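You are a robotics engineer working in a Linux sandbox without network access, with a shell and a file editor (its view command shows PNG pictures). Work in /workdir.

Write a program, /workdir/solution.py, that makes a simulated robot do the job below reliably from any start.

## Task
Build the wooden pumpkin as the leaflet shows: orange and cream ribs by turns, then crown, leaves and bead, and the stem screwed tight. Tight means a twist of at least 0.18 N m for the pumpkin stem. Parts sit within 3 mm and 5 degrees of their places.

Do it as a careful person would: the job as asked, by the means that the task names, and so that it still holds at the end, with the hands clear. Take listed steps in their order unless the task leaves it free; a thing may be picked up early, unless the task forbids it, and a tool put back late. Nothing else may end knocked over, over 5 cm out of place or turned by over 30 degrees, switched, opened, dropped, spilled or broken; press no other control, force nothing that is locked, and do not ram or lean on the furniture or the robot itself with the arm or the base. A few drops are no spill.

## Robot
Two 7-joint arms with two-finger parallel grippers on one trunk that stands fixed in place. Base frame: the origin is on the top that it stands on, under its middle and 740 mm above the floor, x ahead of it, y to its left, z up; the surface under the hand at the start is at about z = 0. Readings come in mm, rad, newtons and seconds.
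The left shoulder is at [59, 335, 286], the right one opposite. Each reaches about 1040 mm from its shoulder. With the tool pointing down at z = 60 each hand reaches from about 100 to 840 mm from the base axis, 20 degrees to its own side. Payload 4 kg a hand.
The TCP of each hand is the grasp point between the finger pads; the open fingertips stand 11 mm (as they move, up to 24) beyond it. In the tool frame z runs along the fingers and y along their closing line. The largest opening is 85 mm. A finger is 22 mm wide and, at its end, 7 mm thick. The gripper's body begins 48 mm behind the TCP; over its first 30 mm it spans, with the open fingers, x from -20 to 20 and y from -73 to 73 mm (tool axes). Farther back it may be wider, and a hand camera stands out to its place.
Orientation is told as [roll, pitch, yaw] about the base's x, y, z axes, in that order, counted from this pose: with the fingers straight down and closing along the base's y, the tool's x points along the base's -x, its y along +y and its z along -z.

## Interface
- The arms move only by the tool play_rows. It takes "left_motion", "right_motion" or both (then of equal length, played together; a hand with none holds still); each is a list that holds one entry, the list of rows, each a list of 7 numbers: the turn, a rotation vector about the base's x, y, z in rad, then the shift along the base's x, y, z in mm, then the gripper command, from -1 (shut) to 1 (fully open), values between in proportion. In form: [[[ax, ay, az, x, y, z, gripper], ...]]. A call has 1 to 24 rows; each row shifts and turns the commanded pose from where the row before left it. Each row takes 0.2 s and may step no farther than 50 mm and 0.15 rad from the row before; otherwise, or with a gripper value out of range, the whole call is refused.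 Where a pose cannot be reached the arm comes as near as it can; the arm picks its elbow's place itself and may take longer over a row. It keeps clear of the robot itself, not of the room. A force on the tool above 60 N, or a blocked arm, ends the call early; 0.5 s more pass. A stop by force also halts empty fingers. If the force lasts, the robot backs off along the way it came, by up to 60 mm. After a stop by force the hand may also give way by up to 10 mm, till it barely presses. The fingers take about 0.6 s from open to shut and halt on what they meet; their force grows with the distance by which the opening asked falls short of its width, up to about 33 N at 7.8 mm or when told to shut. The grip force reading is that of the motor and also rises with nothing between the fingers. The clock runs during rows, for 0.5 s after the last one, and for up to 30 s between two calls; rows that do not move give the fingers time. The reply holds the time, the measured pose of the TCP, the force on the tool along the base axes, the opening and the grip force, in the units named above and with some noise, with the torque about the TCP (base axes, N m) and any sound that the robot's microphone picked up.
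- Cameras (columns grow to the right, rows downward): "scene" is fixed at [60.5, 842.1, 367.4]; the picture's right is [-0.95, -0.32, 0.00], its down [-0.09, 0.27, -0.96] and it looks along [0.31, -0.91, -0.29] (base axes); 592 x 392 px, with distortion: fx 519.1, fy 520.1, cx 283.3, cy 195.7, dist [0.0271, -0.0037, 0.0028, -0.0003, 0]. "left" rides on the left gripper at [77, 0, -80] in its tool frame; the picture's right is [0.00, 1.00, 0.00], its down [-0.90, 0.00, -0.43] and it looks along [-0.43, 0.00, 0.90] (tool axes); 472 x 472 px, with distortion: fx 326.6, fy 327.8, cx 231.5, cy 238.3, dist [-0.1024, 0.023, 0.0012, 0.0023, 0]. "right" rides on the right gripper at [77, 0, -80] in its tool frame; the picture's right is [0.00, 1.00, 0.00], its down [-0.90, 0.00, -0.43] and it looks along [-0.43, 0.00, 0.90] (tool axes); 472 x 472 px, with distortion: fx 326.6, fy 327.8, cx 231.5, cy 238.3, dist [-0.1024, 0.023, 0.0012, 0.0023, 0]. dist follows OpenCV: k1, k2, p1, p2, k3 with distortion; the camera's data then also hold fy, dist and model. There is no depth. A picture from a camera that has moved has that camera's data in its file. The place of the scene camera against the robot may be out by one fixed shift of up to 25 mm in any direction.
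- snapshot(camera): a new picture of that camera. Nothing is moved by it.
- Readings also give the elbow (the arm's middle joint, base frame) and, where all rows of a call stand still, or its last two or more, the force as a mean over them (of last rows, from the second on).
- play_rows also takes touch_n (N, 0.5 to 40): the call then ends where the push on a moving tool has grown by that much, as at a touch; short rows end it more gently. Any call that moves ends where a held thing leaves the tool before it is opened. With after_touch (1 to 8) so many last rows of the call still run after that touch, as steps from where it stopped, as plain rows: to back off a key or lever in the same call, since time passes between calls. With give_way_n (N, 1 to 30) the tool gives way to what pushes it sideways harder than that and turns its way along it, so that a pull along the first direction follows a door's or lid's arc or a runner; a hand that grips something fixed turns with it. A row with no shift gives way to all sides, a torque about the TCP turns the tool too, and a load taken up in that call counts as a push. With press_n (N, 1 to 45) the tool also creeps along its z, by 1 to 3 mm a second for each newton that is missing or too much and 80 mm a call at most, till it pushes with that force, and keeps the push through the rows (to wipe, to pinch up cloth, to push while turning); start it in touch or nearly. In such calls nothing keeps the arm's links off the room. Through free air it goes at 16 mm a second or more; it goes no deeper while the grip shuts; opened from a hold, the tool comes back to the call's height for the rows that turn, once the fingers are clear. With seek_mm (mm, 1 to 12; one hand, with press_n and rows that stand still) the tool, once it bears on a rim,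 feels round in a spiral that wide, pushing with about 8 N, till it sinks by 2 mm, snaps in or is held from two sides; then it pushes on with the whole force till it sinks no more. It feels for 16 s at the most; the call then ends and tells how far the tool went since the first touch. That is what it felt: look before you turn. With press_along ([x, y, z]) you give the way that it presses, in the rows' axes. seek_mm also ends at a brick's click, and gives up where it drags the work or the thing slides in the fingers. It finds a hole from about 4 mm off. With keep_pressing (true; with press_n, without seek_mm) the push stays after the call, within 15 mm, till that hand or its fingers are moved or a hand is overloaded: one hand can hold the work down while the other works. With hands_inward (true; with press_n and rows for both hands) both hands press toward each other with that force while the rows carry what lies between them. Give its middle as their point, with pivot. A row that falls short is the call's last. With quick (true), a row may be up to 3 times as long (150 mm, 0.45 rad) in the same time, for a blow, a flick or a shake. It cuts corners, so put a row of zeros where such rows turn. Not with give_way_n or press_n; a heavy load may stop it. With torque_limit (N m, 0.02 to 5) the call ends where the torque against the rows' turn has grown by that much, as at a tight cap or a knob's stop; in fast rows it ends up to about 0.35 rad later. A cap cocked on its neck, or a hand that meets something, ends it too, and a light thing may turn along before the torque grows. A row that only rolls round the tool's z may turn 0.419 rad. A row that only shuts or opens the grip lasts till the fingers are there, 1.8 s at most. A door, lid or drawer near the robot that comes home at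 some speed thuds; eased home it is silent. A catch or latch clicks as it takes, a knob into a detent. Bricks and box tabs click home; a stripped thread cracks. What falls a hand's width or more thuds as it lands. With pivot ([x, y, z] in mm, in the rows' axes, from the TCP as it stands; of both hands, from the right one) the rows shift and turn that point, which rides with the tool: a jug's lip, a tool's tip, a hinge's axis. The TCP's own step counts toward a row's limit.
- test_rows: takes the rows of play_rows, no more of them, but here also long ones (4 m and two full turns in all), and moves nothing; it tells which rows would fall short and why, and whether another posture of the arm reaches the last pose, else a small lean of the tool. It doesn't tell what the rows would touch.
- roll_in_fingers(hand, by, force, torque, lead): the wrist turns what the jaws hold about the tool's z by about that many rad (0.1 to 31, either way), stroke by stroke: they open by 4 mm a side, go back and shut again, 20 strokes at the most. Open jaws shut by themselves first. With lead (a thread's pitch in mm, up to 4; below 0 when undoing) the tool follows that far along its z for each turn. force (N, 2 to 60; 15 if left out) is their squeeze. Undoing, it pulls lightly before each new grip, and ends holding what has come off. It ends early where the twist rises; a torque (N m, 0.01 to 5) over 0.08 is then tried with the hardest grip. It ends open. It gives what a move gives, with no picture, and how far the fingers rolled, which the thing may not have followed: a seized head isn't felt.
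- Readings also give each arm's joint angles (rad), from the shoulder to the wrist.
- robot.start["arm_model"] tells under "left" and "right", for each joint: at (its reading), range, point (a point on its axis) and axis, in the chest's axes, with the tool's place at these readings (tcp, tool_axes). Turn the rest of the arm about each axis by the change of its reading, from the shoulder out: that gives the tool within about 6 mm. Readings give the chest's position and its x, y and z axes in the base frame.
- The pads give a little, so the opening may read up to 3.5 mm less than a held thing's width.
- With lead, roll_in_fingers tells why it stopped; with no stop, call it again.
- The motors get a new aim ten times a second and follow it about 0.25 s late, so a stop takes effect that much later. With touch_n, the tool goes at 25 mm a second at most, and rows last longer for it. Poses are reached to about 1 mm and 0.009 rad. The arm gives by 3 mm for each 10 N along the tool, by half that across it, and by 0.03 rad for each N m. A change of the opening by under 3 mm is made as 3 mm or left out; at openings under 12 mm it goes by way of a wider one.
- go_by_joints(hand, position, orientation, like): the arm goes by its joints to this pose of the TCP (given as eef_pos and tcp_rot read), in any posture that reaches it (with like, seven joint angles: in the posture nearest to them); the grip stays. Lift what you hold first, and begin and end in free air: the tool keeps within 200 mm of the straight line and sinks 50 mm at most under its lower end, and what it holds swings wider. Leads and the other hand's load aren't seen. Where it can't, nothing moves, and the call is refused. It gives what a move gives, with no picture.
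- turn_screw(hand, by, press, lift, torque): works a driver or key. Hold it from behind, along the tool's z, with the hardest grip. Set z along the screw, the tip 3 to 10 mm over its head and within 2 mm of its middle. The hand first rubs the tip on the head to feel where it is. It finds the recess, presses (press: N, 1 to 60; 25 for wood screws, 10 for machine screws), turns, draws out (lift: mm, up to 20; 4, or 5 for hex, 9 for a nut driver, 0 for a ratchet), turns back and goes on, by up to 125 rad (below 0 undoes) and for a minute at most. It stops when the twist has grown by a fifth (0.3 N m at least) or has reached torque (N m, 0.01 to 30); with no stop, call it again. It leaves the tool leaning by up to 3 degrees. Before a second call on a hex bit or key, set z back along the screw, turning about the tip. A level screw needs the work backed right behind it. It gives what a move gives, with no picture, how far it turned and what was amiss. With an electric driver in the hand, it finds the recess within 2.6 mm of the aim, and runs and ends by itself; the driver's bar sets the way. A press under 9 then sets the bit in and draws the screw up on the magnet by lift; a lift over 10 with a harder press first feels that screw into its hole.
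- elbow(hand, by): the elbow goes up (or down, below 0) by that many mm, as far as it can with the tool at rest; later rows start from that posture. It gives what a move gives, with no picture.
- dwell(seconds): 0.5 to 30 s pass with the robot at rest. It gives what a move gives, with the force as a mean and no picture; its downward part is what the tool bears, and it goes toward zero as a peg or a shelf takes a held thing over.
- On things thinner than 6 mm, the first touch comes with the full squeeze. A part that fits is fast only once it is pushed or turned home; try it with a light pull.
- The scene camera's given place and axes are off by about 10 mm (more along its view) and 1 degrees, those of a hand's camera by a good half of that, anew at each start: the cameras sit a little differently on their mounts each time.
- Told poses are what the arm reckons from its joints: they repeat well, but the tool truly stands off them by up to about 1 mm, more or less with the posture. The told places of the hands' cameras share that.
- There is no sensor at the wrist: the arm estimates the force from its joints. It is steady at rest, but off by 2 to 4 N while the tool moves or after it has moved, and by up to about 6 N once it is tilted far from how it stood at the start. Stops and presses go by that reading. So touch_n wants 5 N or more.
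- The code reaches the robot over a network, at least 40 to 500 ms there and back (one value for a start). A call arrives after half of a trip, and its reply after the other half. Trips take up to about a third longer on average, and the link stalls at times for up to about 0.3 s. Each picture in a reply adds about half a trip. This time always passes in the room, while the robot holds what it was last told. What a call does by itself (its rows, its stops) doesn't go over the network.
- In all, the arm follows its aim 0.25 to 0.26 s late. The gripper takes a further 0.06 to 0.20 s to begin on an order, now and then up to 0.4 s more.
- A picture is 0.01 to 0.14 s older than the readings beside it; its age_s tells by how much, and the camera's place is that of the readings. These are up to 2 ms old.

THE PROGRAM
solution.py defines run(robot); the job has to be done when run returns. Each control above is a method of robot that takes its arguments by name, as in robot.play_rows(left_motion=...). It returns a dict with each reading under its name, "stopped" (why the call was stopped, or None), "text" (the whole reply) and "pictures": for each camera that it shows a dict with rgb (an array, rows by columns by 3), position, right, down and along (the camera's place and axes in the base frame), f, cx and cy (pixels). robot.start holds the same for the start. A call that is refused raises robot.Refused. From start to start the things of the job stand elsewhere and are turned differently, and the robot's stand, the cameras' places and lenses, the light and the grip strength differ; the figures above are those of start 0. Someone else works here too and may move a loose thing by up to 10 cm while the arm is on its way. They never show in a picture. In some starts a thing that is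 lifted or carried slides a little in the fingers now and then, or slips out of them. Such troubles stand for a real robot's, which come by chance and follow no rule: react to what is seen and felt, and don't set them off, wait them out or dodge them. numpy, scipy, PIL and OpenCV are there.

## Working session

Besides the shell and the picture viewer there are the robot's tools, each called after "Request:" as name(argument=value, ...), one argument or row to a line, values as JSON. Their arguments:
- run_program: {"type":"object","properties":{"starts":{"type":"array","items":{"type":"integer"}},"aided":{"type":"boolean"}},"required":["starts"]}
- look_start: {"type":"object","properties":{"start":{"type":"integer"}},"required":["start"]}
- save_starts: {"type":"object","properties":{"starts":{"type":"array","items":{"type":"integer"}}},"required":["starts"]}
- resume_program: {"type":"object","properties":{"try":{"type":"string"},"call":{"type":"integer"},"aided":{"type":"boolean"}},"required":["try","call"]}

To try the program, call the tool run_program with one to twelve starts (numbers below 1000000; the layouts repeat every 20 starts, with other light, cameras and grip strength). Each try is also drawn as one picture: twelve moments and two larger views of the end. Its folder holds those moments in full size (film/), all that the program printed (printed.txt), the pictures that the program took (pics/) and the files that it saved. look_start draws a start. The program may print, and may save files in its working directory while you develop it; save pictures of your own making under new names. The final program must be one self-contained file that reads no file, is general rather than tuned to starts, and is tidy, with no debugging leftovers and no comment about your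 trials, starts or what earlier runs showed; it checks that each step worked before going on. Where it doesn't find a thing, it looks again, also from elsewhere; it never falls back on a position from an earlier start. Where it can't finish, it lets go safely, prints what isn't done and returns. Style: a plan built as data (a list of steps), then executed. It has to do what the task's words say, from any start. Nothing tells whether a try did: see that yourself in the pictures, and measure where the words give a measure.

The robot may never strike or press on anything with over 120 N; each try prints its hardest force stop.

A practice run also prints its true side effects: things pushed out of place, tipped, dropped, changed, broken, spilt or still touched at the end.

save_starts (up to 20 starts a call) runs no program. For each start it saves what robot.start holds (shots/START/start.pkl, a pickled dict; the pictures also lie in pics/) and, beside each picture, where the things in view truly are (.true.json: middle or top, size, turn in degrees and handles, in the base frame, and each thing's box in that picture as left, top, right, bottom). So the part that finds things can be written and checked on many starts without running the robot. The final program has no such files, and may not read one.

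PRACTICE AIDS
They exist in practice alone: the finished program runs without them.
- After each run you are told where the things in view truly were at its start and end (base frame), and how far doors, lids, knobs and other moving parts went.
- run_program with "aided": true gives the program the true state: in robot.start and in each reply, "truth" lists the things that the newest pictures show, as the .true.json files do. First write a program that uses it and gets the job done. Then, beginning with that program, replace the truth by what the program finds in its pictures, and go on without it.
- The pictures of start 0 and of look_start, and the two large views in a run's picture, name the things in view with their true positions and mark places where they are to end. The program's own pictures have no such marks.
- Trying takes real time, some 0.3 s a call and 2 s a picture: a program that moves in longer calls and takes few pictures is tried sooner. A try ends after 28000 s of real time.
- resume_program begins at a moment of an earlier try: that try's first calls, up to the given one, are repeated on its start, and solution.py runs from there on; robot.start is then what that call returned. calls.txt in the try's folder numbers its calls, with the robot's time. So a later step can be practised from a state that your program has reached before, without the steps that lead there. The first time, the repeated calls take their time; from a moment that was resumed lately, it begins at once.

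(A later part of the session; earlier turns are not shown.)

```bash
cd /workdir; cat src/k_fitting.py; cat src/l_plan.py
```

```text
# ------------------------------------------------------------------ taking, passing and fitting parts

def approach(shop, thing, hand, grasp):
    """Brings a hand to a part, by a last look at it. Tells whether it got there."""
    hand.grip(grasp.opening)
    try:
        travel(shop, hand, thing.pose @ grasp.pose @ STAND_OFF)
    except NoWay:
        thing.misses += 1
        raise
    if thing.support not in shop.hands:
        measure(shop, thing.support or thing, hand.look())
    tool = thing.pose @ grasp.pose
    hand.glide(tool @ shift(z=-32))
    hand.move(tool, step=5, touch_n=9)
    return apart(hand.pose, tool) < 4.5


def close_on(shop, thing, hand, grasp):
    if arrived := approach(shop, thing, hand, grasp):
        hand.grip(0)
    log("   gripped", arrived, hand.width, grasp.width, FORCE(hand))
    if not arrived or abs(hand.width - grasp.width) > 0.2 * grasp.width + 2:
        hand.grip(grasp.opening)
        hand.move(hand.aim @ STAND_OFF)
        thing.misses += 1
        thing.missed.append(grasp.pose[:3, 3])
        raise Failed(f"the {thing.name} was not taken over") if thing.support in shop.hands else Lost(thing)
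    thing.misses = 0


def take(shop, thing, move):
    """Takes a part from the bench, its rack or the other hand."""
    hand, grasp, support = move.hand, move.grasp, thing.support
    close_on(shop, thing, hand, grasp)
    pose, place = thing.pose, inv(hand.pose) @ thing.pose
    closing = turn(*np.cross(place[:3, :3] @ grasp.pose[:3, 1], (0, 1, 0)))
    thing.put(shift(y=-(closing @ place @ grasp.pose)[1, 3]) @ closing @ place, hand)
    hand.load, hand.grasp = thing, grasp
    if support in shop.hands:
        let_go(support)
    else:
        way = way_out(thing, pose, support, hand.aim)
        hand.glide(way[1], step=5)
        hand.glide(way[-1])


def let_go(hand):
    hand.load = None
    hand.grip(min(hand.width + 10, 85))
    hand.glide(hand.aim @ STAND_OFF)


def pass_on(shop, thing, move):
    hand = move.hand
    travel(shop, hand, move.goal.pose @ inv(thing.place))
    if not check_hold(shop, hand, hand.look()) or edge_on(hand) or thing.misses:
        look_over_load(shop, hand)
    take(shop, thing, move.goal.taker)


def set_down(shop, thing, move):
    hand, pose = move.hand, move.goal.pose
    travel(shop, hand, way_out(thing, pose, None, pose @ inv(thing.place))[-1])
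    know_hold(shop, hand, hand.look())
    if not hand.move(shift(z=8) @ pose @ inv(thing.place), step=5, touch_n=12):
        hand.move(shift(z=-14) @ hand.aim, step=2, touch_n=6)
    thing.put(pose)
    thing.misses = 0
    let_go(hand)
    measure(shop, thing, hand.look())


def hanging(thing, lean):
    """How a held part meets the bench when the hand leans so far to its side."""
    tool = turn(x=lean) @ DOWN
    lowest = carry(tool, np.vstack([carry(thing.place, thing.shape.points), (0, 0, fingertip(0))]))[:, 2].min()
    return shift(*-carry(tool @ thing.place, thing.shape.middle)[:2], -lowest) @ tool @ thing.place


def put_aside(shop, thing):
    """Leaves a held part at a free spot on the bench: in a way in which it rests, else as it hangs in the fingers.

    A rib is then leant over, so that it falls flat and does not roll away.
    """
    leans = [(-0.9, 0.9), (-0.5, 0.5)] * (thing.shape is RIB) + [(0,)]
    log("NOTE put aside", thing.name, "call", shop.robot.n)
    for restings in (thing.restings, *([hanging(thing, lean) for lean in pair] for pair in leans)):
        if move := choose_move(shop, thing, None, free_stops(shop, thing, restings), holds_of(shop, thing, None)):
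            return set_down(shop, thing, move)
    raise NoWay(f"there is no room to put the {thing.name} down")


def drag_out(shop, thing):
    """Draws a part that can't be taken where it is along the bench into the open."""
    hand, drag = choose_drag(shop, thing)
    log("NOTE drag", thing.name, hand.side, drag.kind, round(drag.cost, 2), drag.way, "call", shop.robot.n)
    if approach(shop, thing, hand, drag.grasp):
        hand.grip(0)
        end = shift(*drag.way) @ hand.aim
        if drag.kind == "press":
            hand.press([hand.aim] * 3 + list(pose_line([hand.aim, end], 5.5)[1:]), 7)
        else:
            hand.move(end, step=5, touch_n=11)
        hand.grip(drag.grasp.opening)
        thing.put(shift(*drag.way / 2) @ thing.pose)
    thing.misses = 0
    hand.move(shift(z=4) @ hand.aim, shift(z=4) @ hand.aim @ STAND_OFF, step=10)
    find_again(shop, thing)


def shift_base(shop):
    """Lifts the base by its rod and sets it down a little farther from what crowds it."""
    base = shop.base
    ways = np.array([(0, 0, 0), *((*way, 0) for way in circle(42, 24))])
    obstacles = shop.room.placed(family(shop, base)) + shop.room.fixed
    room = np.minimum(shop.room.distance(base.middle + ways, obstacles, 200), 170)
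    spots = [Spot(shift(*way) @ base.pose, cost=-gain / 3) for way, gain in zip(ways, room - room[0]) if gain > 5]
    holds = [(hand, base.grasps) for hand in shop.hands if hand.load is None]
    move = choose_move(shop, base, Spot(base.place), spots, holds)
    if not move or shop.things["crown"].support is base:
        raise NoWay("there is no room round the pumpkin")
    hand = move.hand
    log("NOTE shift base", hand.side, (move.goal.pose - base.pose)[:3, 3], "call", shop.robot.n)
    close_on(shop, base, hand, move.grasp)
    end = move.goal.pose @ move.grasp.pose
    hand.move(shift(z=12) @ hand.aim, shift(z=12) @ end, end, step=4)
    base.put(move.goal.pose)
    let_go(hand)
    measure(shop, base, hand.look())


def make_room(shop, thing, goals, turn_of_base):
    """Does something about a part that has no way to its place: puts it down, drags it out or shifts the base."""
    if thing.support in shop.hands:
        return put_aside(shop, thing)
    remedies = [partial(drag_out, shop, thing), partial(shift_base, shop)]
    if thing.support or not last_moves(shop, thing, goals):
        remedies.pop(0)
    elif turn_of_base and norm(thing.middle - shop.base.middle) < 220:
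        remedies.reverse()
    for remedy in remedies:
        with suppress(NoWay):
            return remedy()
    raise NoWay(f"no hand has a way to bring the {thing.name}")


def steer(hand, tip, goal):
    """Brings a point of the load over a goal. The joints stick, so it goes by what they read."""
    for _ in range(3):
        error = (goal - carry(hand.load.pose, tip))[:2]
        if norm(error) < 0.35:
            break
        hand.glide(shift(*error * (0.9 if norm(error) > 1 else 0.7)) @ hand.aim)


def height_over(seat, hand):
    return (inv(seat) @ hand.load.pose)[2, 3]


def sink(hand, seat, height, force=7):
    """Lowers the load toward a height over its seat till it is held up. Tells how high it is then."""
    hand.move(shift(z=height - height_over(seat, hand)) @ hand.aim, step=2, touch_n=force)
    log("      sink to", round(height, 1), carry(inv(seat) @ hand.load.pose, RIB_TABS).ravel() - RIB_TABS.ravel() if hand.load.shape is RIB else (inv(seat) @ hand.load.pose)[:3, 3], FORCE(hand), True)
    return height_over(seat, hand)


def sink_rib(hand, seat):
    """Lowers a rib into its slots; if only the upper tab catches, it circles a little under a light push."""
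    height = sink(hand, seat, -5)
    for radius in (1.2, 2.0):
        if 2.2 < height < TAB_LENGTH - 1.2:
            ring = [seat[:3, :3] @ (x, 0.7 * y, 0) for x, y in circle(radius, 8)]
            hand.press([shift(*way) @ hand.aim for way in ring] + [hand.aim] * 2, 9)
            height = height_over(seat, hand)
            log("      sink to wiggle", carry(inv(seat) @ hand.load.pose, RIB_TABS).ravel() - RIB_TABS.ravel(), FORCE(hand), True)
    return abs(height) < 2.5


def sink_on_rod(hand, seat, entry):
    """Lowers a part over the rod; if it bears on the rod's end, it feels round for its hole."""
    shape = hand.load.shape
    passed = entry - (1.7 if shape is STEM else 3.3)
    if sink(hand, seat, entry - 10) > passed:
        hand.press([hand.aim] * 2, 8, seek_mm=3)
        log("      seek", height_over(seat, hand), FORCE(hand))
    if shape is STEM or height_over(seat, hand) > passed:
        return height_over(seat, hand) < passed
    end = 8 if shape is CROWN else -2.5
    return height_over(seat, hand) < end + 4 or sink(hand, seat, end, 12) < end + 6


def sight_pumpkin(shop, hand):
    view = hand.look()
    measure(shop, shop.base, view)
    return view


def enter(shop, hand, place, offset):
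    """One try at lowering the load into its place, aiming beside it by the offset. Tells whether it went in."""
    thing = hand.load
    tip, entry = (RIB_TABS.mean(0), TAB_LENGTH) if thing.shape is RIB else (np.zeros(3), ROD_TOP - place[2, 3])
    if hand.move(shift(z=entry + 12) @ shop.base.pose @ place @ inv(thing.place), step=5, touch_n=8):
        return False
    check_hold(shop, hand, sight_pumpkin(shop, hand))
    seat = shop.base.pose @ place
    if hand.move(seat @ shift(*offset, entry + 3) @ inv(thing.place), step=3, touch_n=7):
        return False
    steer(hand, tip, carry(seat @ shift(*offset), tip))
    return sink_rib(hand, seat) if thing.shape is RIB else sink_on_rod(hand, seat, entry)


# Each try: the offset to aim at, and whether the other hand first looks at the load.
TRIES = [((0, 0), False), ((0, 0), True), ((0, 1.2), False), ((0, -1.2), False), ((1.2, 0), True), ((-1.2, 0), False),
         ((-1.2, 1.4), False), ((1.2, -1.4), True), ((1.2, 1.4), False), ((-1.2, -1.4), False)]


def fit_part(shop, thing, move):
    """Brings the held part to its place on the pumpkin and leaves it there."""
    hand, place = move.hand, move.goal.place

    def hover():
        seat = shop.base.pose @ place
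        return way_out(thing, seat, shop.base, seat @ inv(thing.place))[-1]

    above = shift(z=ROD_TOP + 20 - carry(hover() @ thing.place, thing.shape.points)[:, 2].min()) @ hover()
    room = room_along(shop, hand, [above], hand.width, shop.around(hand), carried_points(hand))
    travel(shop, hand, above if thing.shape is RIB and room > 5 else hover())
    know_hold(shop, hand, sight_pumpkin(shop, hand))
    travel(shop, hand, hover())
    thing.seat = move.goal
    for offset, look_first in TRIES:
        if look_first and thing.shape is RIB:
            look_over_load(shop, hand)
        if enter(shop, hand, place, offset):
            break
        hand.glide(shift(z=14) @ hand.aim, hover(), step=7)
    else:
        thing.misses += 2
        raise Failed(f"the {thing.name} does not go in")
    thing.put(place, shop.base)
    let_go(hand)
    if not sits(shop, thing, sight_pumpkin(shop, hand)):
        raise Lost(thing)


def bring(shop, thing, places):
    """Brings a part to one of its places on the pumpkin, by as many moves as it takes."""
    for moves in itertools.count():
        if thing.support is shop.base:
            return
        if moves == 12:
            raise NoWay(f"the {thing.name} gets no nearer to its place")
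        goals = [Spot(place, shop.base) for place in places(shop, thing)]
        badly_held = thing.support in shop.hands and thing.misses > 1
        move = None if badly_held else next_move(shop, thing, goals)
        if move is None:
            make_room(shop, thing, goals, moves % 3 == 2)
            continue
        log(thing.name, move.hand.side, "cost", round(move.cost, 2), "to", "hand" if move.goal.taker else "base" if move.goal.support else move.goal.place[:3, 3], "call", shop.robot.n, "t", shop.robot.last["time"], "cpu", round(time.process_time()))
        if move.hand.load is None:
            thing.seat = thing.support and Spot(thing.place, thing.support)
            take(shop, thing, move)
        (pass_on if move.goal.taker else fit_part if move.goal.support else set_down)(shop, thing, move)
        checkpoint(shop, thing.name)


def check_ribs(shop, crown):
    """After a fall, makes sure that no rib has been knocked out of its slots before the crown covers them."""
    ribs = [part for part in shop.room.on(shop.base) if part.doubted and crown.support is not shop.base]
    views, (found, tried) = [], np.zeros((2, len(ribs)))
    while len(views) < 6 and (tried < 120).any():
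        middle, pumpkin = carry(shop.base.pose, (0, 0, 90)), family(shop, shop.base)
        views.append(look_at(shop, middle, 260, leaning((-20, 0), views), without=pumpkin))
        measure(shop, shop.base, views[-1])
        for k, rib in enumerate(ribs):
            fit = fit_pose(views[-1:], RIB, rib.pose, SEAT_PLAY, in_the_way(shop, rib))
            found[k] += fit.count * (abs(carry(fit.pose, RIB.middle)[2] - rib.middle[2]) < 3.5)
            tried[k] += fit.tried
        log("   check ribs", [f"{r.name[0]}{r.name[-1]} {a:.0f}/{b:.0f}" for r, a, b in zip(ribs, found, tried)], "call", shop.robot.n)
    for rib, doubted in zip(ribs, tried - found > np.maximum(0.3 * tried, 15)):
        rib.doubted = doubted
    for rib in ribs:
        if rib.doubted:
            rib.seat = None
            raise Lost(rib)


def turning_grip(shop, part, angle):
    """The hand and the grasp with which a part on the rod is best turned clockwise by this angle.

    A leaf whose eye lies under another part is taken by its blade.
    """
    options, on_top = [], part is max(shop.room.on(shop.base), key=lambda other: other.place[2, 3])
    for hand in shop.hands:
        for grasp in filter(lambda grasp: grasp.fits == on_top, part.grasps):
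            start, end = (part.pose @ turn(z=-way) @ grasp.pose for way in (0, angle))
            cost = effort(hand, np.array([start, end]))[0].sum() + grasp.cost
            if np.isfinite(cost):
                options.append((cost, hand, grasp, [start @ STAND_OFF, start, end, end @ STAND_OFF]))
    for _, hand, grasp, corners in sorted(options, key=lambda option: option[0]):
        if room_along(shop, hand, corners, grasp.opening, shop.around(hand, [part])) > 1:
            return hand, grasp
    raise NoWay(f"no hand has room to turn the {part.name}")


def roll(hand, angle, step, **options):
    """Rolls the hand clockwise about its fingers."""
    parts = np.linspace(0, angle, 2 + int(abs(angle) / step))[1:]
    return hand.play([hand.aim @ turn(z=part) for part in parts], **options)


def straighten(shop, leaf):
    """Turns a leaf on the rod till it points the way it should. After a fall it is first looked at again."""
    if leaf.doubted:
        view = look_at(shop, leaf.middle, 200, leaning((20, 0)), without=family(shop, shop.base))
        measure(shop, shop.base, view)
        sits(shop, leaf, view)
        leaf.doubted = False
    for _ in range(3):
        error = yaw_of(inv(leaf.seat.place) @ leaf.place)
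        if abs(error) < radians(2.5):
            return
        hand, grasp = turning_grip(shop, leaf, error)
        log("NOTE straighten", leaf.name, np.degrees(error))
        close_on(shop, leaf, hand, grasp)
        hand.glide(leaf.seat.pose @ grasp.pose)
        leaf.put(leaf.seat.place, shop.base)
        let_go(hand)
        if not sits(shop, leaf, sight_pumpkin(shop, hand)):
            raise Lost(leaf)


def base_turned(shop, hand):
    """Whether the base is seen to have turned from where it was. If so, that is noted."""
    fit = fit_on_bench(shop, shop.base, hand.look(), 6, 0.22)
    angle = yaw_of(inv(shop.base.pose) @ fit.pose)
    log("      base turned?", round(fit.share, 2), fit.count, np.degrees(angle).round(1), (fit.pose - shop.base.pose)[:3, 3])
    if turned := seen(fit) and angle < -radians(4):
        shop.base.put(fit.pose)
    return turned


def tighten(shop, stem):
    """Screws the stem down till it turns no more: it forces the fingers apart, or the whole pumpkin turns along.

    Either takes about twice the twist that is asked. The last part of a turn is made in small steps.
    """
    hand, grasp = turning_grip(shop, stem, STROKE)
    close_on(shop, stem, hand, grasp)
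    left, width = STROKE, hand.width
    for _ in range(70):
        to_seat = (stem.place[2, 3] - STEM_SEAT) / PITCH * 2 * np.pi
        angle = min(left, max(to_seat, STROKE / 10))
        if stopped := roll(hand, angle, 0.14):
            raise Failed(stopped)
        stem.put(stem.place @ flat(0, 0, -angle, -PITCH * angle / (2 * np.pi)), shop.base)
        left, width = left - angle, min(width, hand.width)
        log("   stroke", round(to_seat - angle, 2), hand.pose[:3, 3], hand.width, FORCE(hand))
        if to_seat < 0.5 and (hand.width > width + 1.3 or base_turned(shop, hand)):
            let_go(hand)
            return
        if left < 0.01:
            hand.grip(grasp.opening)
            roll(hand, -STROKE, 0.4)
            hand.grip(0)
            left = STROKE
        if hand.width < grasp.width - 5:
            let_go(hand)
            raise Lost(stem)
    let_go(hand)
    raise NoWay("the stem does not get tight")


# ------------------------------------------------------------------ the plan

def withdraw(shop, hand):
    """Draws a hand back from close quarters: a load straight up, empty fingers back the way they point."""
    if room_along(shop, hand, [hand.pose], hand.width, shop.around(hand), carried_points(hand)) < 10:
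        hand.move(shift(z=60) @ hand.aim if hand.load else hand.aim @ shift(z=-60), step=6)


def persist(shop, action, patience=12):
    """Does something until it has worked, setting things right after each mishap."""
    lost, mishaps = [], 0
    while True:
        try:
            if mishaps:
                withdraw(shop, shop.working)
            while lost:
                find_again(shop, lost[-1])
                lost.pop()
            return action()
        except (Failed, shop.robot.Refused) as mishap:
            log("MISHAP", repr(mishap), "call", shop.robot.n)
            checkpoint(shop, "mishap")
            mishaps += 3 if isinstance(mishap, NoWay) else 1
            if mishaps >= patience:
                raise
            if isinstance(mishap, Lost) and mishap.thing not in lost:
                lost.append(mishap.thing)
            if isinstance(mishap, NoWay):
                for hand in shop.hands:
                    hand.rest, hand.spare_rest = hand.spare_rest, hand.rest


def survey(shop):
    """Finds everything on the bench, and how the hands' cameras sit."""
    for hand in shop.hands:
        hand.glide(shift(z=50) @ hand.aim, step=30)
        hand.swing_to(flat(375, hand.outward * 240, hand.outward * radians(30), 430) @ DOWN)
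    views = []
    for lookout in LOOKOUTS:
        for hand in shop.hands:
            views += look_round(hand, lookout)
            hand.tint = bench_tint([view for view in views if view.hand is hand])
        if size_up(shop, views, ["leaflet", "base", "orange rack", "cream rack"]):
            break
    else:
        raise NoWay("the leaflet, the base and the racks are not all to be seen")
    for hand in reversed(shop.hands):
        persist(shop, partial(calibrate, shop, hand))
    size_up(shop, views, ["leaflet"])
    for name in ("orange rack", "cream rack", "crown", "large leaf", "small leaf", "bead", "stem"):
        persist(shop, partial(search, shop, shop.things[name], views))


def free_slots(shop, rib):
    """The slots in which this rib keeps the colours by turns."""
    taken = {round(yaw_of(part.place) / SLOT_ANGLE) % 10: part.colours for part in shop.room.on(shop.base)}
    return [turn(z=slot * SLOT_ANGLE) for slot in range(10) if slot not in taken
            and all((colours == rib.colours) == ((slot - other) % 2 == 0) for other, colours in taken.items())]


def on_rod(height, reference="orange rib 1", angles=range(0, 360, 15)):
    """The places on the rod at this height, pointing at these angles from a part that is already fitted."""
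    def places(shop, _):
        return [flat(0, 0, yaw_of(shop.things[reference].seat.place) + radians(angle), height) for angle in angles]
    return places


Step = namedtuple("Step", "action part details")
PLAN = [
    *(Step(bring, f"{colour} rib {number}", [free_slots]) for colour in ("orange", "cream") for number in range(1, 6)),
    Step(check_ribs, "crown", []),
    Step(bring, "crown", [on_rod(134)]),
    Step(bring, "large leaf", [on_rod(146, "orange rib 1", range(206, 566, 72))]),
    Step(straighten, "large leaf", []),
    Step(bring, "small leaf", [on_rod(154, "large leaf", [131])]),
    Step(straighten, "small leaf", []),
    Step(bring, "bead", [on_rod(162)]),
    Step(bring, "stem", [on_rod(180)]),
    Step(tighten, "stem", []),
]


def carry_out(shop, steps):
    """Takes these steps; one that is already done, and still holds, takes no time."""
    for action, part, details in steps:
        action(shop, shop.things[part], *details)


def stand_clear(shop):
    """Puts down whatever a hand still holds and takes both hands away from the work."""
    for hand in shop.hands:
        with suppress(Failed, shop.robot.Refused):
            withdraw(shop, hand)
            if hand.load:
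                put_aside(shop, hand.load)
        with suppress(Failed, shop.robot.Refused):
            rest(shop, hand)


def build(shop):
    """Works through the plan. Prints what is not done if it has to give up."""
    done = 0
    try:
        survey(shop)
        checkpoint(shop, "surveyed")
        while done < len(PLAN):
            persist(shop, partial(carry_out, shop, PLAN[:done + 1]))
            done += 1
    except (Failed, shop.robot.Refused) as reason:
        log("STOPPED", reason)
        print(f"Stopped: {reason}.")
        print("Not done:", ", ".join(f"{step.action.__name__} {step.part}" for step in PLAN[done:]))


def run(robot):
    shop = Shop(robot)
    build(shop)
    if shop.room.wall is not None:
        stand_clear(shop)
```

```bash
cd /workdir; cat src/j_handling.py; cat dev/mock.py; cat dev/m8.py
```

```text
# ------------------------------------------------------------------ choosing how to bring a part to its place

class Spot:
    """A place for a part: on the bench (support None), on a thing, or in the air for the taker's move."""

    def __init__(self, place, support=None, cost=0.0, taker=None):
        self.place, self.support, self.cost, self.taker = place, support, cost, taker

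    @property
    def pose(self):
        return self.place if self.support is None else self.support.pose @ self.place


Move = namedtuple("Move", "hand grasp goal cost")
STAND_OFF = shift(z=-85)


def way_out(thing, pose, support, tool):
    """The tool's poses as it draws a part from its place out into free air."""
    if thing.shape is RIB and pose[2, 2] > 0.96:
        return [tool, shift(z=14) @ tool, shift(*pose[:3, :3] @ [20, 0, 44]) @ tool]
    if support is None:
        return [tool, *(shift(z=12) @ tool @ shift(z=-back) for back in (0, 40, 95)[:2 + (thing.shape is RIB)])]
    return [tool, shift(z=max(ROD_TOP - pose[2, 3], 0) + 30) @ tool]


def room_at(shop, hand, thing, grasp, spot):
    """The clearance for taking a part from this spot, or for leaving it there."""
    around, load = shop.around(hand, family(shop, thing)), carry(inv(grasp.pose), thing.shape.points)
    on_rod = spot.support is shop.base and thing.shape is not RIB
    tool = shift(z=12 * on_rod) @ spot.pose @ grasp.pose
    if spot.taker:
        return room_to_hand_over(shop, hand, thing, tool, load, spot)
    room = room_along(shop, hand, [tool, tool @ STAND_OFF], grasp.opening, around)
    if room > 0:
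        way = way_out(thing, spot.pose, spot.support, tool)
        room = min(room, room_along(shop, hand, way, grasp.width, around),
                   room_along(shop, hand, way[2:] or way[1:], grasp.width, around, load))
    return room


def room_for_taking(shop, hand, thing, grasp, start):
    """The same for taking it; each grasp that has missed it where it lies asks for more."""
    if start is None:
        return 7
    return room_at(shop, hand, thing, grasp, start) - 4 * thing.misses * (start.place is thing.pose)


def room_to_hand_over(shop, giver, thing, tool, load, spot):
    taker, grasp = spot.taker.hand, spot.taker.grasp
    other_tool, postures = spot.pose @ grasp.pose, giver.arm.inverse(np.array([tool, tool @ STAND_OFF]))[0]
    around = shop.around(taker, [thing], postures[0])
    room = room_along(shop, taker, [other_tool, other_tool @ STAND_OFF], grasp.opening, around)
    if room > 0:
        around = shop.around(giver, [thing], taker.arm.inverse(other_tool[None])[0][0])
        room = min(room, room_along(shop, giver, [tool, tool @ STAND_OFF], 42, around),
                   room_along(shop, giver, [tool], 42, shop.around(giver, [thing]), load))
    return room


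def choose_move(shop, thing, start, goals, holds, onward=bool):
    """The easiest move from a spot (None: the part is in the hand) to any goal from which onward finds a way."""
    options, places = [], np.array([goal.pose for goal in goals]).reshape(-1, 1, 4, 4)
    for hand, grasps in holds:
        grasps = [grasp for grasp in grasps if grasp.fits or not any(goal.support is shop.base for goal in goals)]
        tools = np.array([grasp.pose for grasp in grasps]).reshape(-1, 4, 4)
        costs = np.array([grasp.cost + 0.7 * (hand is not shop.working) for grasp in grasps])
        joints = hand.posture[None]
        if start and grasps:
            efforts, joints = effort(hand, start.pose @ tools)
            costs += efforts + 0.3 * effort(hand, start.pose @ tools @ STAND_OFF)[0]
        usable = np.nonzero(np.isfinite(costs))[0]
        if len(usable) and goals:
            efforts, there = effort(hand, (places @ tools[usable]).reshape(-1, 4, 4))
            total = (efforts.reshape(len(goals), -1) + costs[usable] + np.array([[goal.cost] for goal in goals])
                     + 0.2 * joint_way(there.reshape(len(goals), -1, 7), joints[usable] if start else joints))
            options += [(total[k, n], hand, grasps[usable[n]], goals[k]) for k, n in np.argwhere(np.isfinite(total))]
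    room_to_take, checks, best = {}, 0, None
    for cost, hand, grasp, goal in sorted(options, key=lambda option: option[0]):
        if best and cost >= best.cost - 0.3 or checks > (60 if best else 600):
            break
        if (hand, id(grasp)) not in room_to_take:
            room_to_take[hand, id(grasp)] = room_for_taking(shop, hand, thing, grasp, start)
        room = room_to_take[hand, id(grasp)]
        if room > 1 and (not best or cost + max(7 - room, 0) < best.cost) and onward(goal):
            room, checks = min(room, room_at(shop, hand, thing, grasp, goal)), checks + 1
            if room > 1 and (not best or cost + max(7 - room, 0) < best.cost):
                best = Move(hand, grasp, goal, cost + max(7 - room, 0))
    return best


def crowding(shop, thing, points):
    """How bad each of these points on the bench is for a part: near other things, or far from the robot's front."""
    obstacles = shop.room.placed(family(shop, thing)) + shop.room.fixed
    room = shop.room.distance(points, obstacles, 200) - norm(thing.shape.high - thing.shape.middle)
    return np.maximum(130 - room, 0) / 30 + norm(points[:, :2] - (380, 0), axis=1) / 200, room


def free_stops(shop, thing, restings):
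    """Spots on the bench with room around them."""
    points = np.array([(x, y, 5.0) for x in range(-100, 700, 50) for y in range(-600, 601, 50)])
    points = points[depth_within(shop.room.bench, points) > 110]
    costs, room = crowding(shop, thing, points)
    return [Spot(flat(*points[k, :2], radians(yaw)) @ resting, cost=costs[k])
            for k in np.argsort(costs)[:25] if room[k] > 25 for yaw in range(0, 360, 30) for resting in restings]


def meetings(thing, taker):
    """Spots in the air in front of the robot, for passing a rib to the hand that makes this move."""
    slants = [*itertools.product((-50, -35, 35, 50), (0, -25, 25)), (0, -60), (0, -40), (0, 40), (0, 60)]
    poses = np.array([flat(x, y, radians(yaw), 330) @ turn(x=radians(tilt)) @ turn(y=radians(lean))
                      for x, y in ((380, 0), (380, 130), (380, -130), (280, 0)) for yaw in range(0, 360, 30)
                      for tilt, lean in slants]) @ shift(*-thing.shape.middle)
    tools = poses @ taker.grasp.pose
    costs = effort(taker.hand, tools)[0] + effort(taker.hand, tools @ STAND_OFF)[0]
    return [Spot(pose, cost=cost, taker=taker) for pose, cost in zip(poses, costs) if np.isfinite(cost)]


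def holds_of(shop, thing, start):
    """For each hand, the grasps it may use at a spot: a little higher on a small part that lies on something.

    Those that have missed the part before cost more.
    """
    if start is None:
        return [(thing.support, [thing.support.grasp._replace(pose=inv(thing.place))])]
    perched = thing.shape is not RIB and carry(start.pose, thing.shape.points)[:, 2].min() > 6
    lift = shift(*3 * perched * start.pose[2, :3])
    costs = [grasp.cost + 3 * sum(norm(grasp.pose[:3, 3] - at) < 15 for at in thing.missed) for grasp in thing.grasps]
    grasps = [grasp._replace(pose=lift @ grasp.pose, cost=cost) for grasp, cost in zip(thing.grasps, costs)]
    return [(hand, grasps) for hand in shop.hands]


def last_moves(shop, thing, goals):
    """For each hand that has one, the best way to fit a part, if it could hold it as it liked."""
    return list(filter(None, (choose_move(shop, thing, None, goals, [(hand, thing.grasps)]) for hand in shop.hands)))


def hand_over(shop, rib, start, endings):
    """The best move that passes a rib, held lower down, to the other hand for one of these last moves."""
    holds = [(giver, [grasp for grasp in grasps if not grasp.fits]) for giver, grasps in holds_of(shop, rib, start)]
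    moves = [choose_move(shop, rib, start, meetings(rib, ending), [(giver, grasps)])
             for giver, grasps in holds for ending in endings if ending.hand is not giver]
    return min(filter(None, moves), key=lambda move: move.cost, default=None)


def next_move(shop, thing, goals):
    """The next move toward a part's goals, or None: straight there if it can be, else by the other hand or by stops."""
    here = None if thing.support in shop.hands else Spot(thing.place, thing.support)
    if move := choose_move(shop, thing, here, goals, holds_of(shop, thing, here)):
        return move
    endings, stops = last_moves(shop, thing, goals), free_stops(shop, thing, thing.restings)

    @lru_cache(maxsize=None)
    def first_move(start, stops_left):
        holds = holds_of(shop, thing, start)
        if stops_left:
            return choose_move(shop, thing, start, stops, holds, lambda stop: first_move(stop, stops_left - 1))
        if thing.shape is RIB:
            return hand_over(shop, thing, start, endings)
        return choose_move(shop, thing, start, goals, holds)

    return (first_move(here, 0) or first_move(here, 1) or first_move(here, 2)) if endings else None


# A way to get a part out of a corner. The kind is "grasp", "press" (shut fingertips on it) or "push" (behind it).
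Drag = namedtuple("Drag", "kind grasp way cost")


def open_ways(shop, thing):
    """The straight ways along the bench on which a part meets nothing."""
    points, obstacles = carry(thing.pose, thing.shape.points), shop.room.placed([thing]) + shop.room.fixed
    ways = np.array([(*way, 0) for length in (35, 70, 105) for way in circle(length, 24)])
    swept = points + ways[:, None, None] * np.linspace(0.2, 1, 9)[:, None, None]
    room = shop.room.distance(swept, obstacles, 20).min((1, 2))
    needed = min(shop.room.distance(points, obstacles, 20).min() - 1, room.max() - 1, 3)
    return ways[(room > needed) & (depth_within(shop.room.bench, swept[:, -1]).min(1) > 15)]


def some_drag(thing, way, cost, chance):
    """A hold, picked by chance, with which a part can be moved this way. Only what lies flat follows a press well."""
    kind, points = chance.choice(["grasp", "press", "push", "push"]), carry(thing.pose, thing.shape.points)
    if kind == "grasp":
        grasp = thing.grasps[chance.integers(len(thing.grasps))]
        return Drag(kind, grasp, way, cost + 0.3 * grasp.cost)
    spots = thing.shape.middle + (thing.shape.points - thing.shape.middle) * max(chance.uniform(-0.7, 0.7), 0)
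    if thing.shape is RIB:
        spots = [(x, 0, z) for x, z, *_ in RIB_STATIONS]
    spot, lean = carry(thing.pose, chance.choice(spots)), chance.normal(size=2) * (0.3, 0.45)
    line = spot + np.outer(np.arange(0, 90, 0.5), (0, 0, 1) if kind == "press" else -unit(way))
    tip = line[np.argmax(thing.shape.distance(thing.pose, line) > (0 if kind == "press" else chance.uniform(10, 18)))]
    lever = (spot - points.mean(0)) * (1, 1, 0)
    if kind == "press":
        cost += norm(lever) / 30 + norm(lean) + 5 * (points[:, 2].max() > 16)
    else:
        cost += 1 + norm(tip - spot) / 30 + norm(np.cross(lever, unit(way))) / (60 if lever @ way > 0 else 25)
        tip[2] = max(tip[2] - chance.uniform(0, 8), 2.5)
    tool = turn(z=chance.uniform(0, 2 * np.pi)) @ turn(*lean) @ DOWN
    fingers = carry(tool, finger_shape(0).edges.point)
    tool[:3, 3] = tip - fingers[fingers[:, 2] < fingers[:, 2].min() + 1].mean(0)
    return Drag(kind, Grasp(inv(thing.pose) @ tool, 0, 0, 0, False), way, cost + 2 * norm(lean))


def choose_drag(shop, thing):
    """The hand and the drag by which a part is best brought into the open. No two calls choose quite alike."""
    ways, chance, options, found = open_ways(shop, thing), np.random.default_rng(), [], []
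    if len(ways):
        costs = 1.5 * crowding(shop, thing, thing.middle + ways)[0] + chance.uniform(0, 1, len(ways))
        drags = [some_drag(thing, ways[k], costs[k], chance) for k in chance.integers(len(ways), size=12000)]
        tools = thing.pose @ np.array([drag.grasp.pose for drag in drags])
        options = [(drag.cost + cost, hand, drag, tool) for hand in shop.hands
                   for cost, drag, tool in zip(effort(hand, tools)[0], drags, tools) if np.isfinite(cost)]
    for cost, hand, drag, tool in sorted(options, key=lambda option: option[0]):
        end, around, room = shift(*drag.way) @ tool, shop.around(hand, [thing]), 12
        legs = [([tool], around), ([tool, tool @ STAND_OFF], shop.around(hand) if drag.kind == "push" else around),
                ([tool, end, end @ STAND_OFF], around)]
        if all((room := min(room, room_along(shop, hand, leg, drag.grasp.opening, near))) > 1 for leg, near in legs):
            found.append((cost - room / 4, hand, drag))
        if len(found) == 12:
            break
    if not found:
        raise NoWay(f"no hand can get at the {thing.name}")
    return min(found, key=lambda option: option[0])[1:]
# kinematic mock: plans the whole job for true layouts (optionally with things moved), no vision, no physics
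exec(open('/workdir/dev/data.py').read())
LOG=[]
def log(*a): LOG.append(' '.join(map(str,a)))
STRAY=[0.0]; _r=np.random.default_rng(1)
def stray_elbow(h):
    _,(e,),(w,)=h.arm.forward(h.posture[None]); return e+unit(np.cross(w-h.arm.shoulder,(0,0,1)))*STRAY[0]*_r.normal()
def play(self,poses,**o):
    if len(poses): self.aim=self.pose=poses[-1]; self.elbow=stray_elbow(self); self.force=self.moment=0; self.robot.last['time']+=0.2*len(poses)+0.7
    self.width=self.opening if self.opening else getattr(self,'gw',6)
Hand.raise_elbow=lambda s:None; Hand.press=lambda s,p,*a,**k:s.play(p); Hand.play=play; Hand.twisted=False; Hand.look=lambda s:None; Hand.wait=lambda s,*a:None
measure=lambda *a:None; check_hold=lambda *a:True; true_offset=lambda *a:''; base_turned=lambda *a:True; sits=lambda *a:True
_close=close_on
def close_on(shop,thing,hand,grasp): hand.gw=grasp.width; _close(shop,thing,hand,grasp)
def enter(shop,hand,place,offset): hand.move(shop.base.pose@place@inv(hand.load.place)); return True
find_again=search=lambda *a:None; look_from_side=lambda *a:None
def mock_shop(s):
    d=pickle.load(open(f'/workdir/shots/{s%20}/start.pkl','rb')); FakeRobot.last={'time':0}; shop=Shop(FakeRobot(d)); P=truth_poses(TRUTHS[s%20])
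    for n,p in P.items(): shop.things[n].put(p)
    if 'leaflet' not in P: c=P['cream rack']; shop.things['leaflet'].put(c@shift(290,-200)@turn(z=-np.pi/2))
    u=-P['cream rack'][:3,1]; mid=P['cream rack'][:3,3]+P['cream rack'][:3,0]*290.5; v=np.cross((0,0,1),u)
    shop.room.wall=np.append(u,u@mid+475); shop.room.bench=anticlockwise(np.array([mid+a*u+b*v for a,b in ((-365,-700),(480,-700),(480,700),(-365,700))])[:,:2])
    choose_rests(shop)
    for h in shop.hands: h.aim=h.pose=h.arm.forward(h.rest[None])[0][0]; h.elbow=stray_elbow(h)
    return shop
def brief():
    L=[l.split(' call')[0] if ' cost ' in l else '<'+l[:70]+'>' for l in LOG if ' cost ' in l or l.startswith(('MISHAP','NOTE'))]
    return ' '.join(l.replace('orange rib ','o').replace('cream rib ','c').replace(' left cost ','L').replace(' right cost ','R').replace(' to base','').replace(' to ','>').replace(' leaf','') for l in L)
def mock_run(shop,steps=None):
    try:
        for action,part,details in steps or PLAN: persist(shop,partial(action,shop,shop.things[part],*details),patience=12)
        return 'ok'
    except Failed as e: return 'FAILED '+str(e)
if __name__=='__main__':
  for s in map(int,sys.argv[1:]):
    LOG.clear(); shop=mock_shop(s); t0=time.time(); res=mock_run(shop)
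    print(s,res,round(time.time()-t0),'s sim',round(shop.robot.last['time']),'|',brief(),flush=True)
__name__='x'; import sys; sys.argv.append('x'); exec(open('/workdir/dev/m7.py').read())
for s in range(20):
    shop=mock_shop(s); print(s,[(h.arm.forward(h.rest[None])[0][0][:2,3].round(),h.arm.forward(h.spare_rest[None])[0][0][:2,3].round(),h.spare_rest[1].round(2)) for h in shop.hands])
for d in ((0,0,0),(60,35,0),(100,60,0),(140,60,0)):
    shop,left=setup(); shop.hands[1].elbow+=d; print(d,mock_run(shop,[Step(bring,left.name,[free_slots])]),brief(),flush=True)
```

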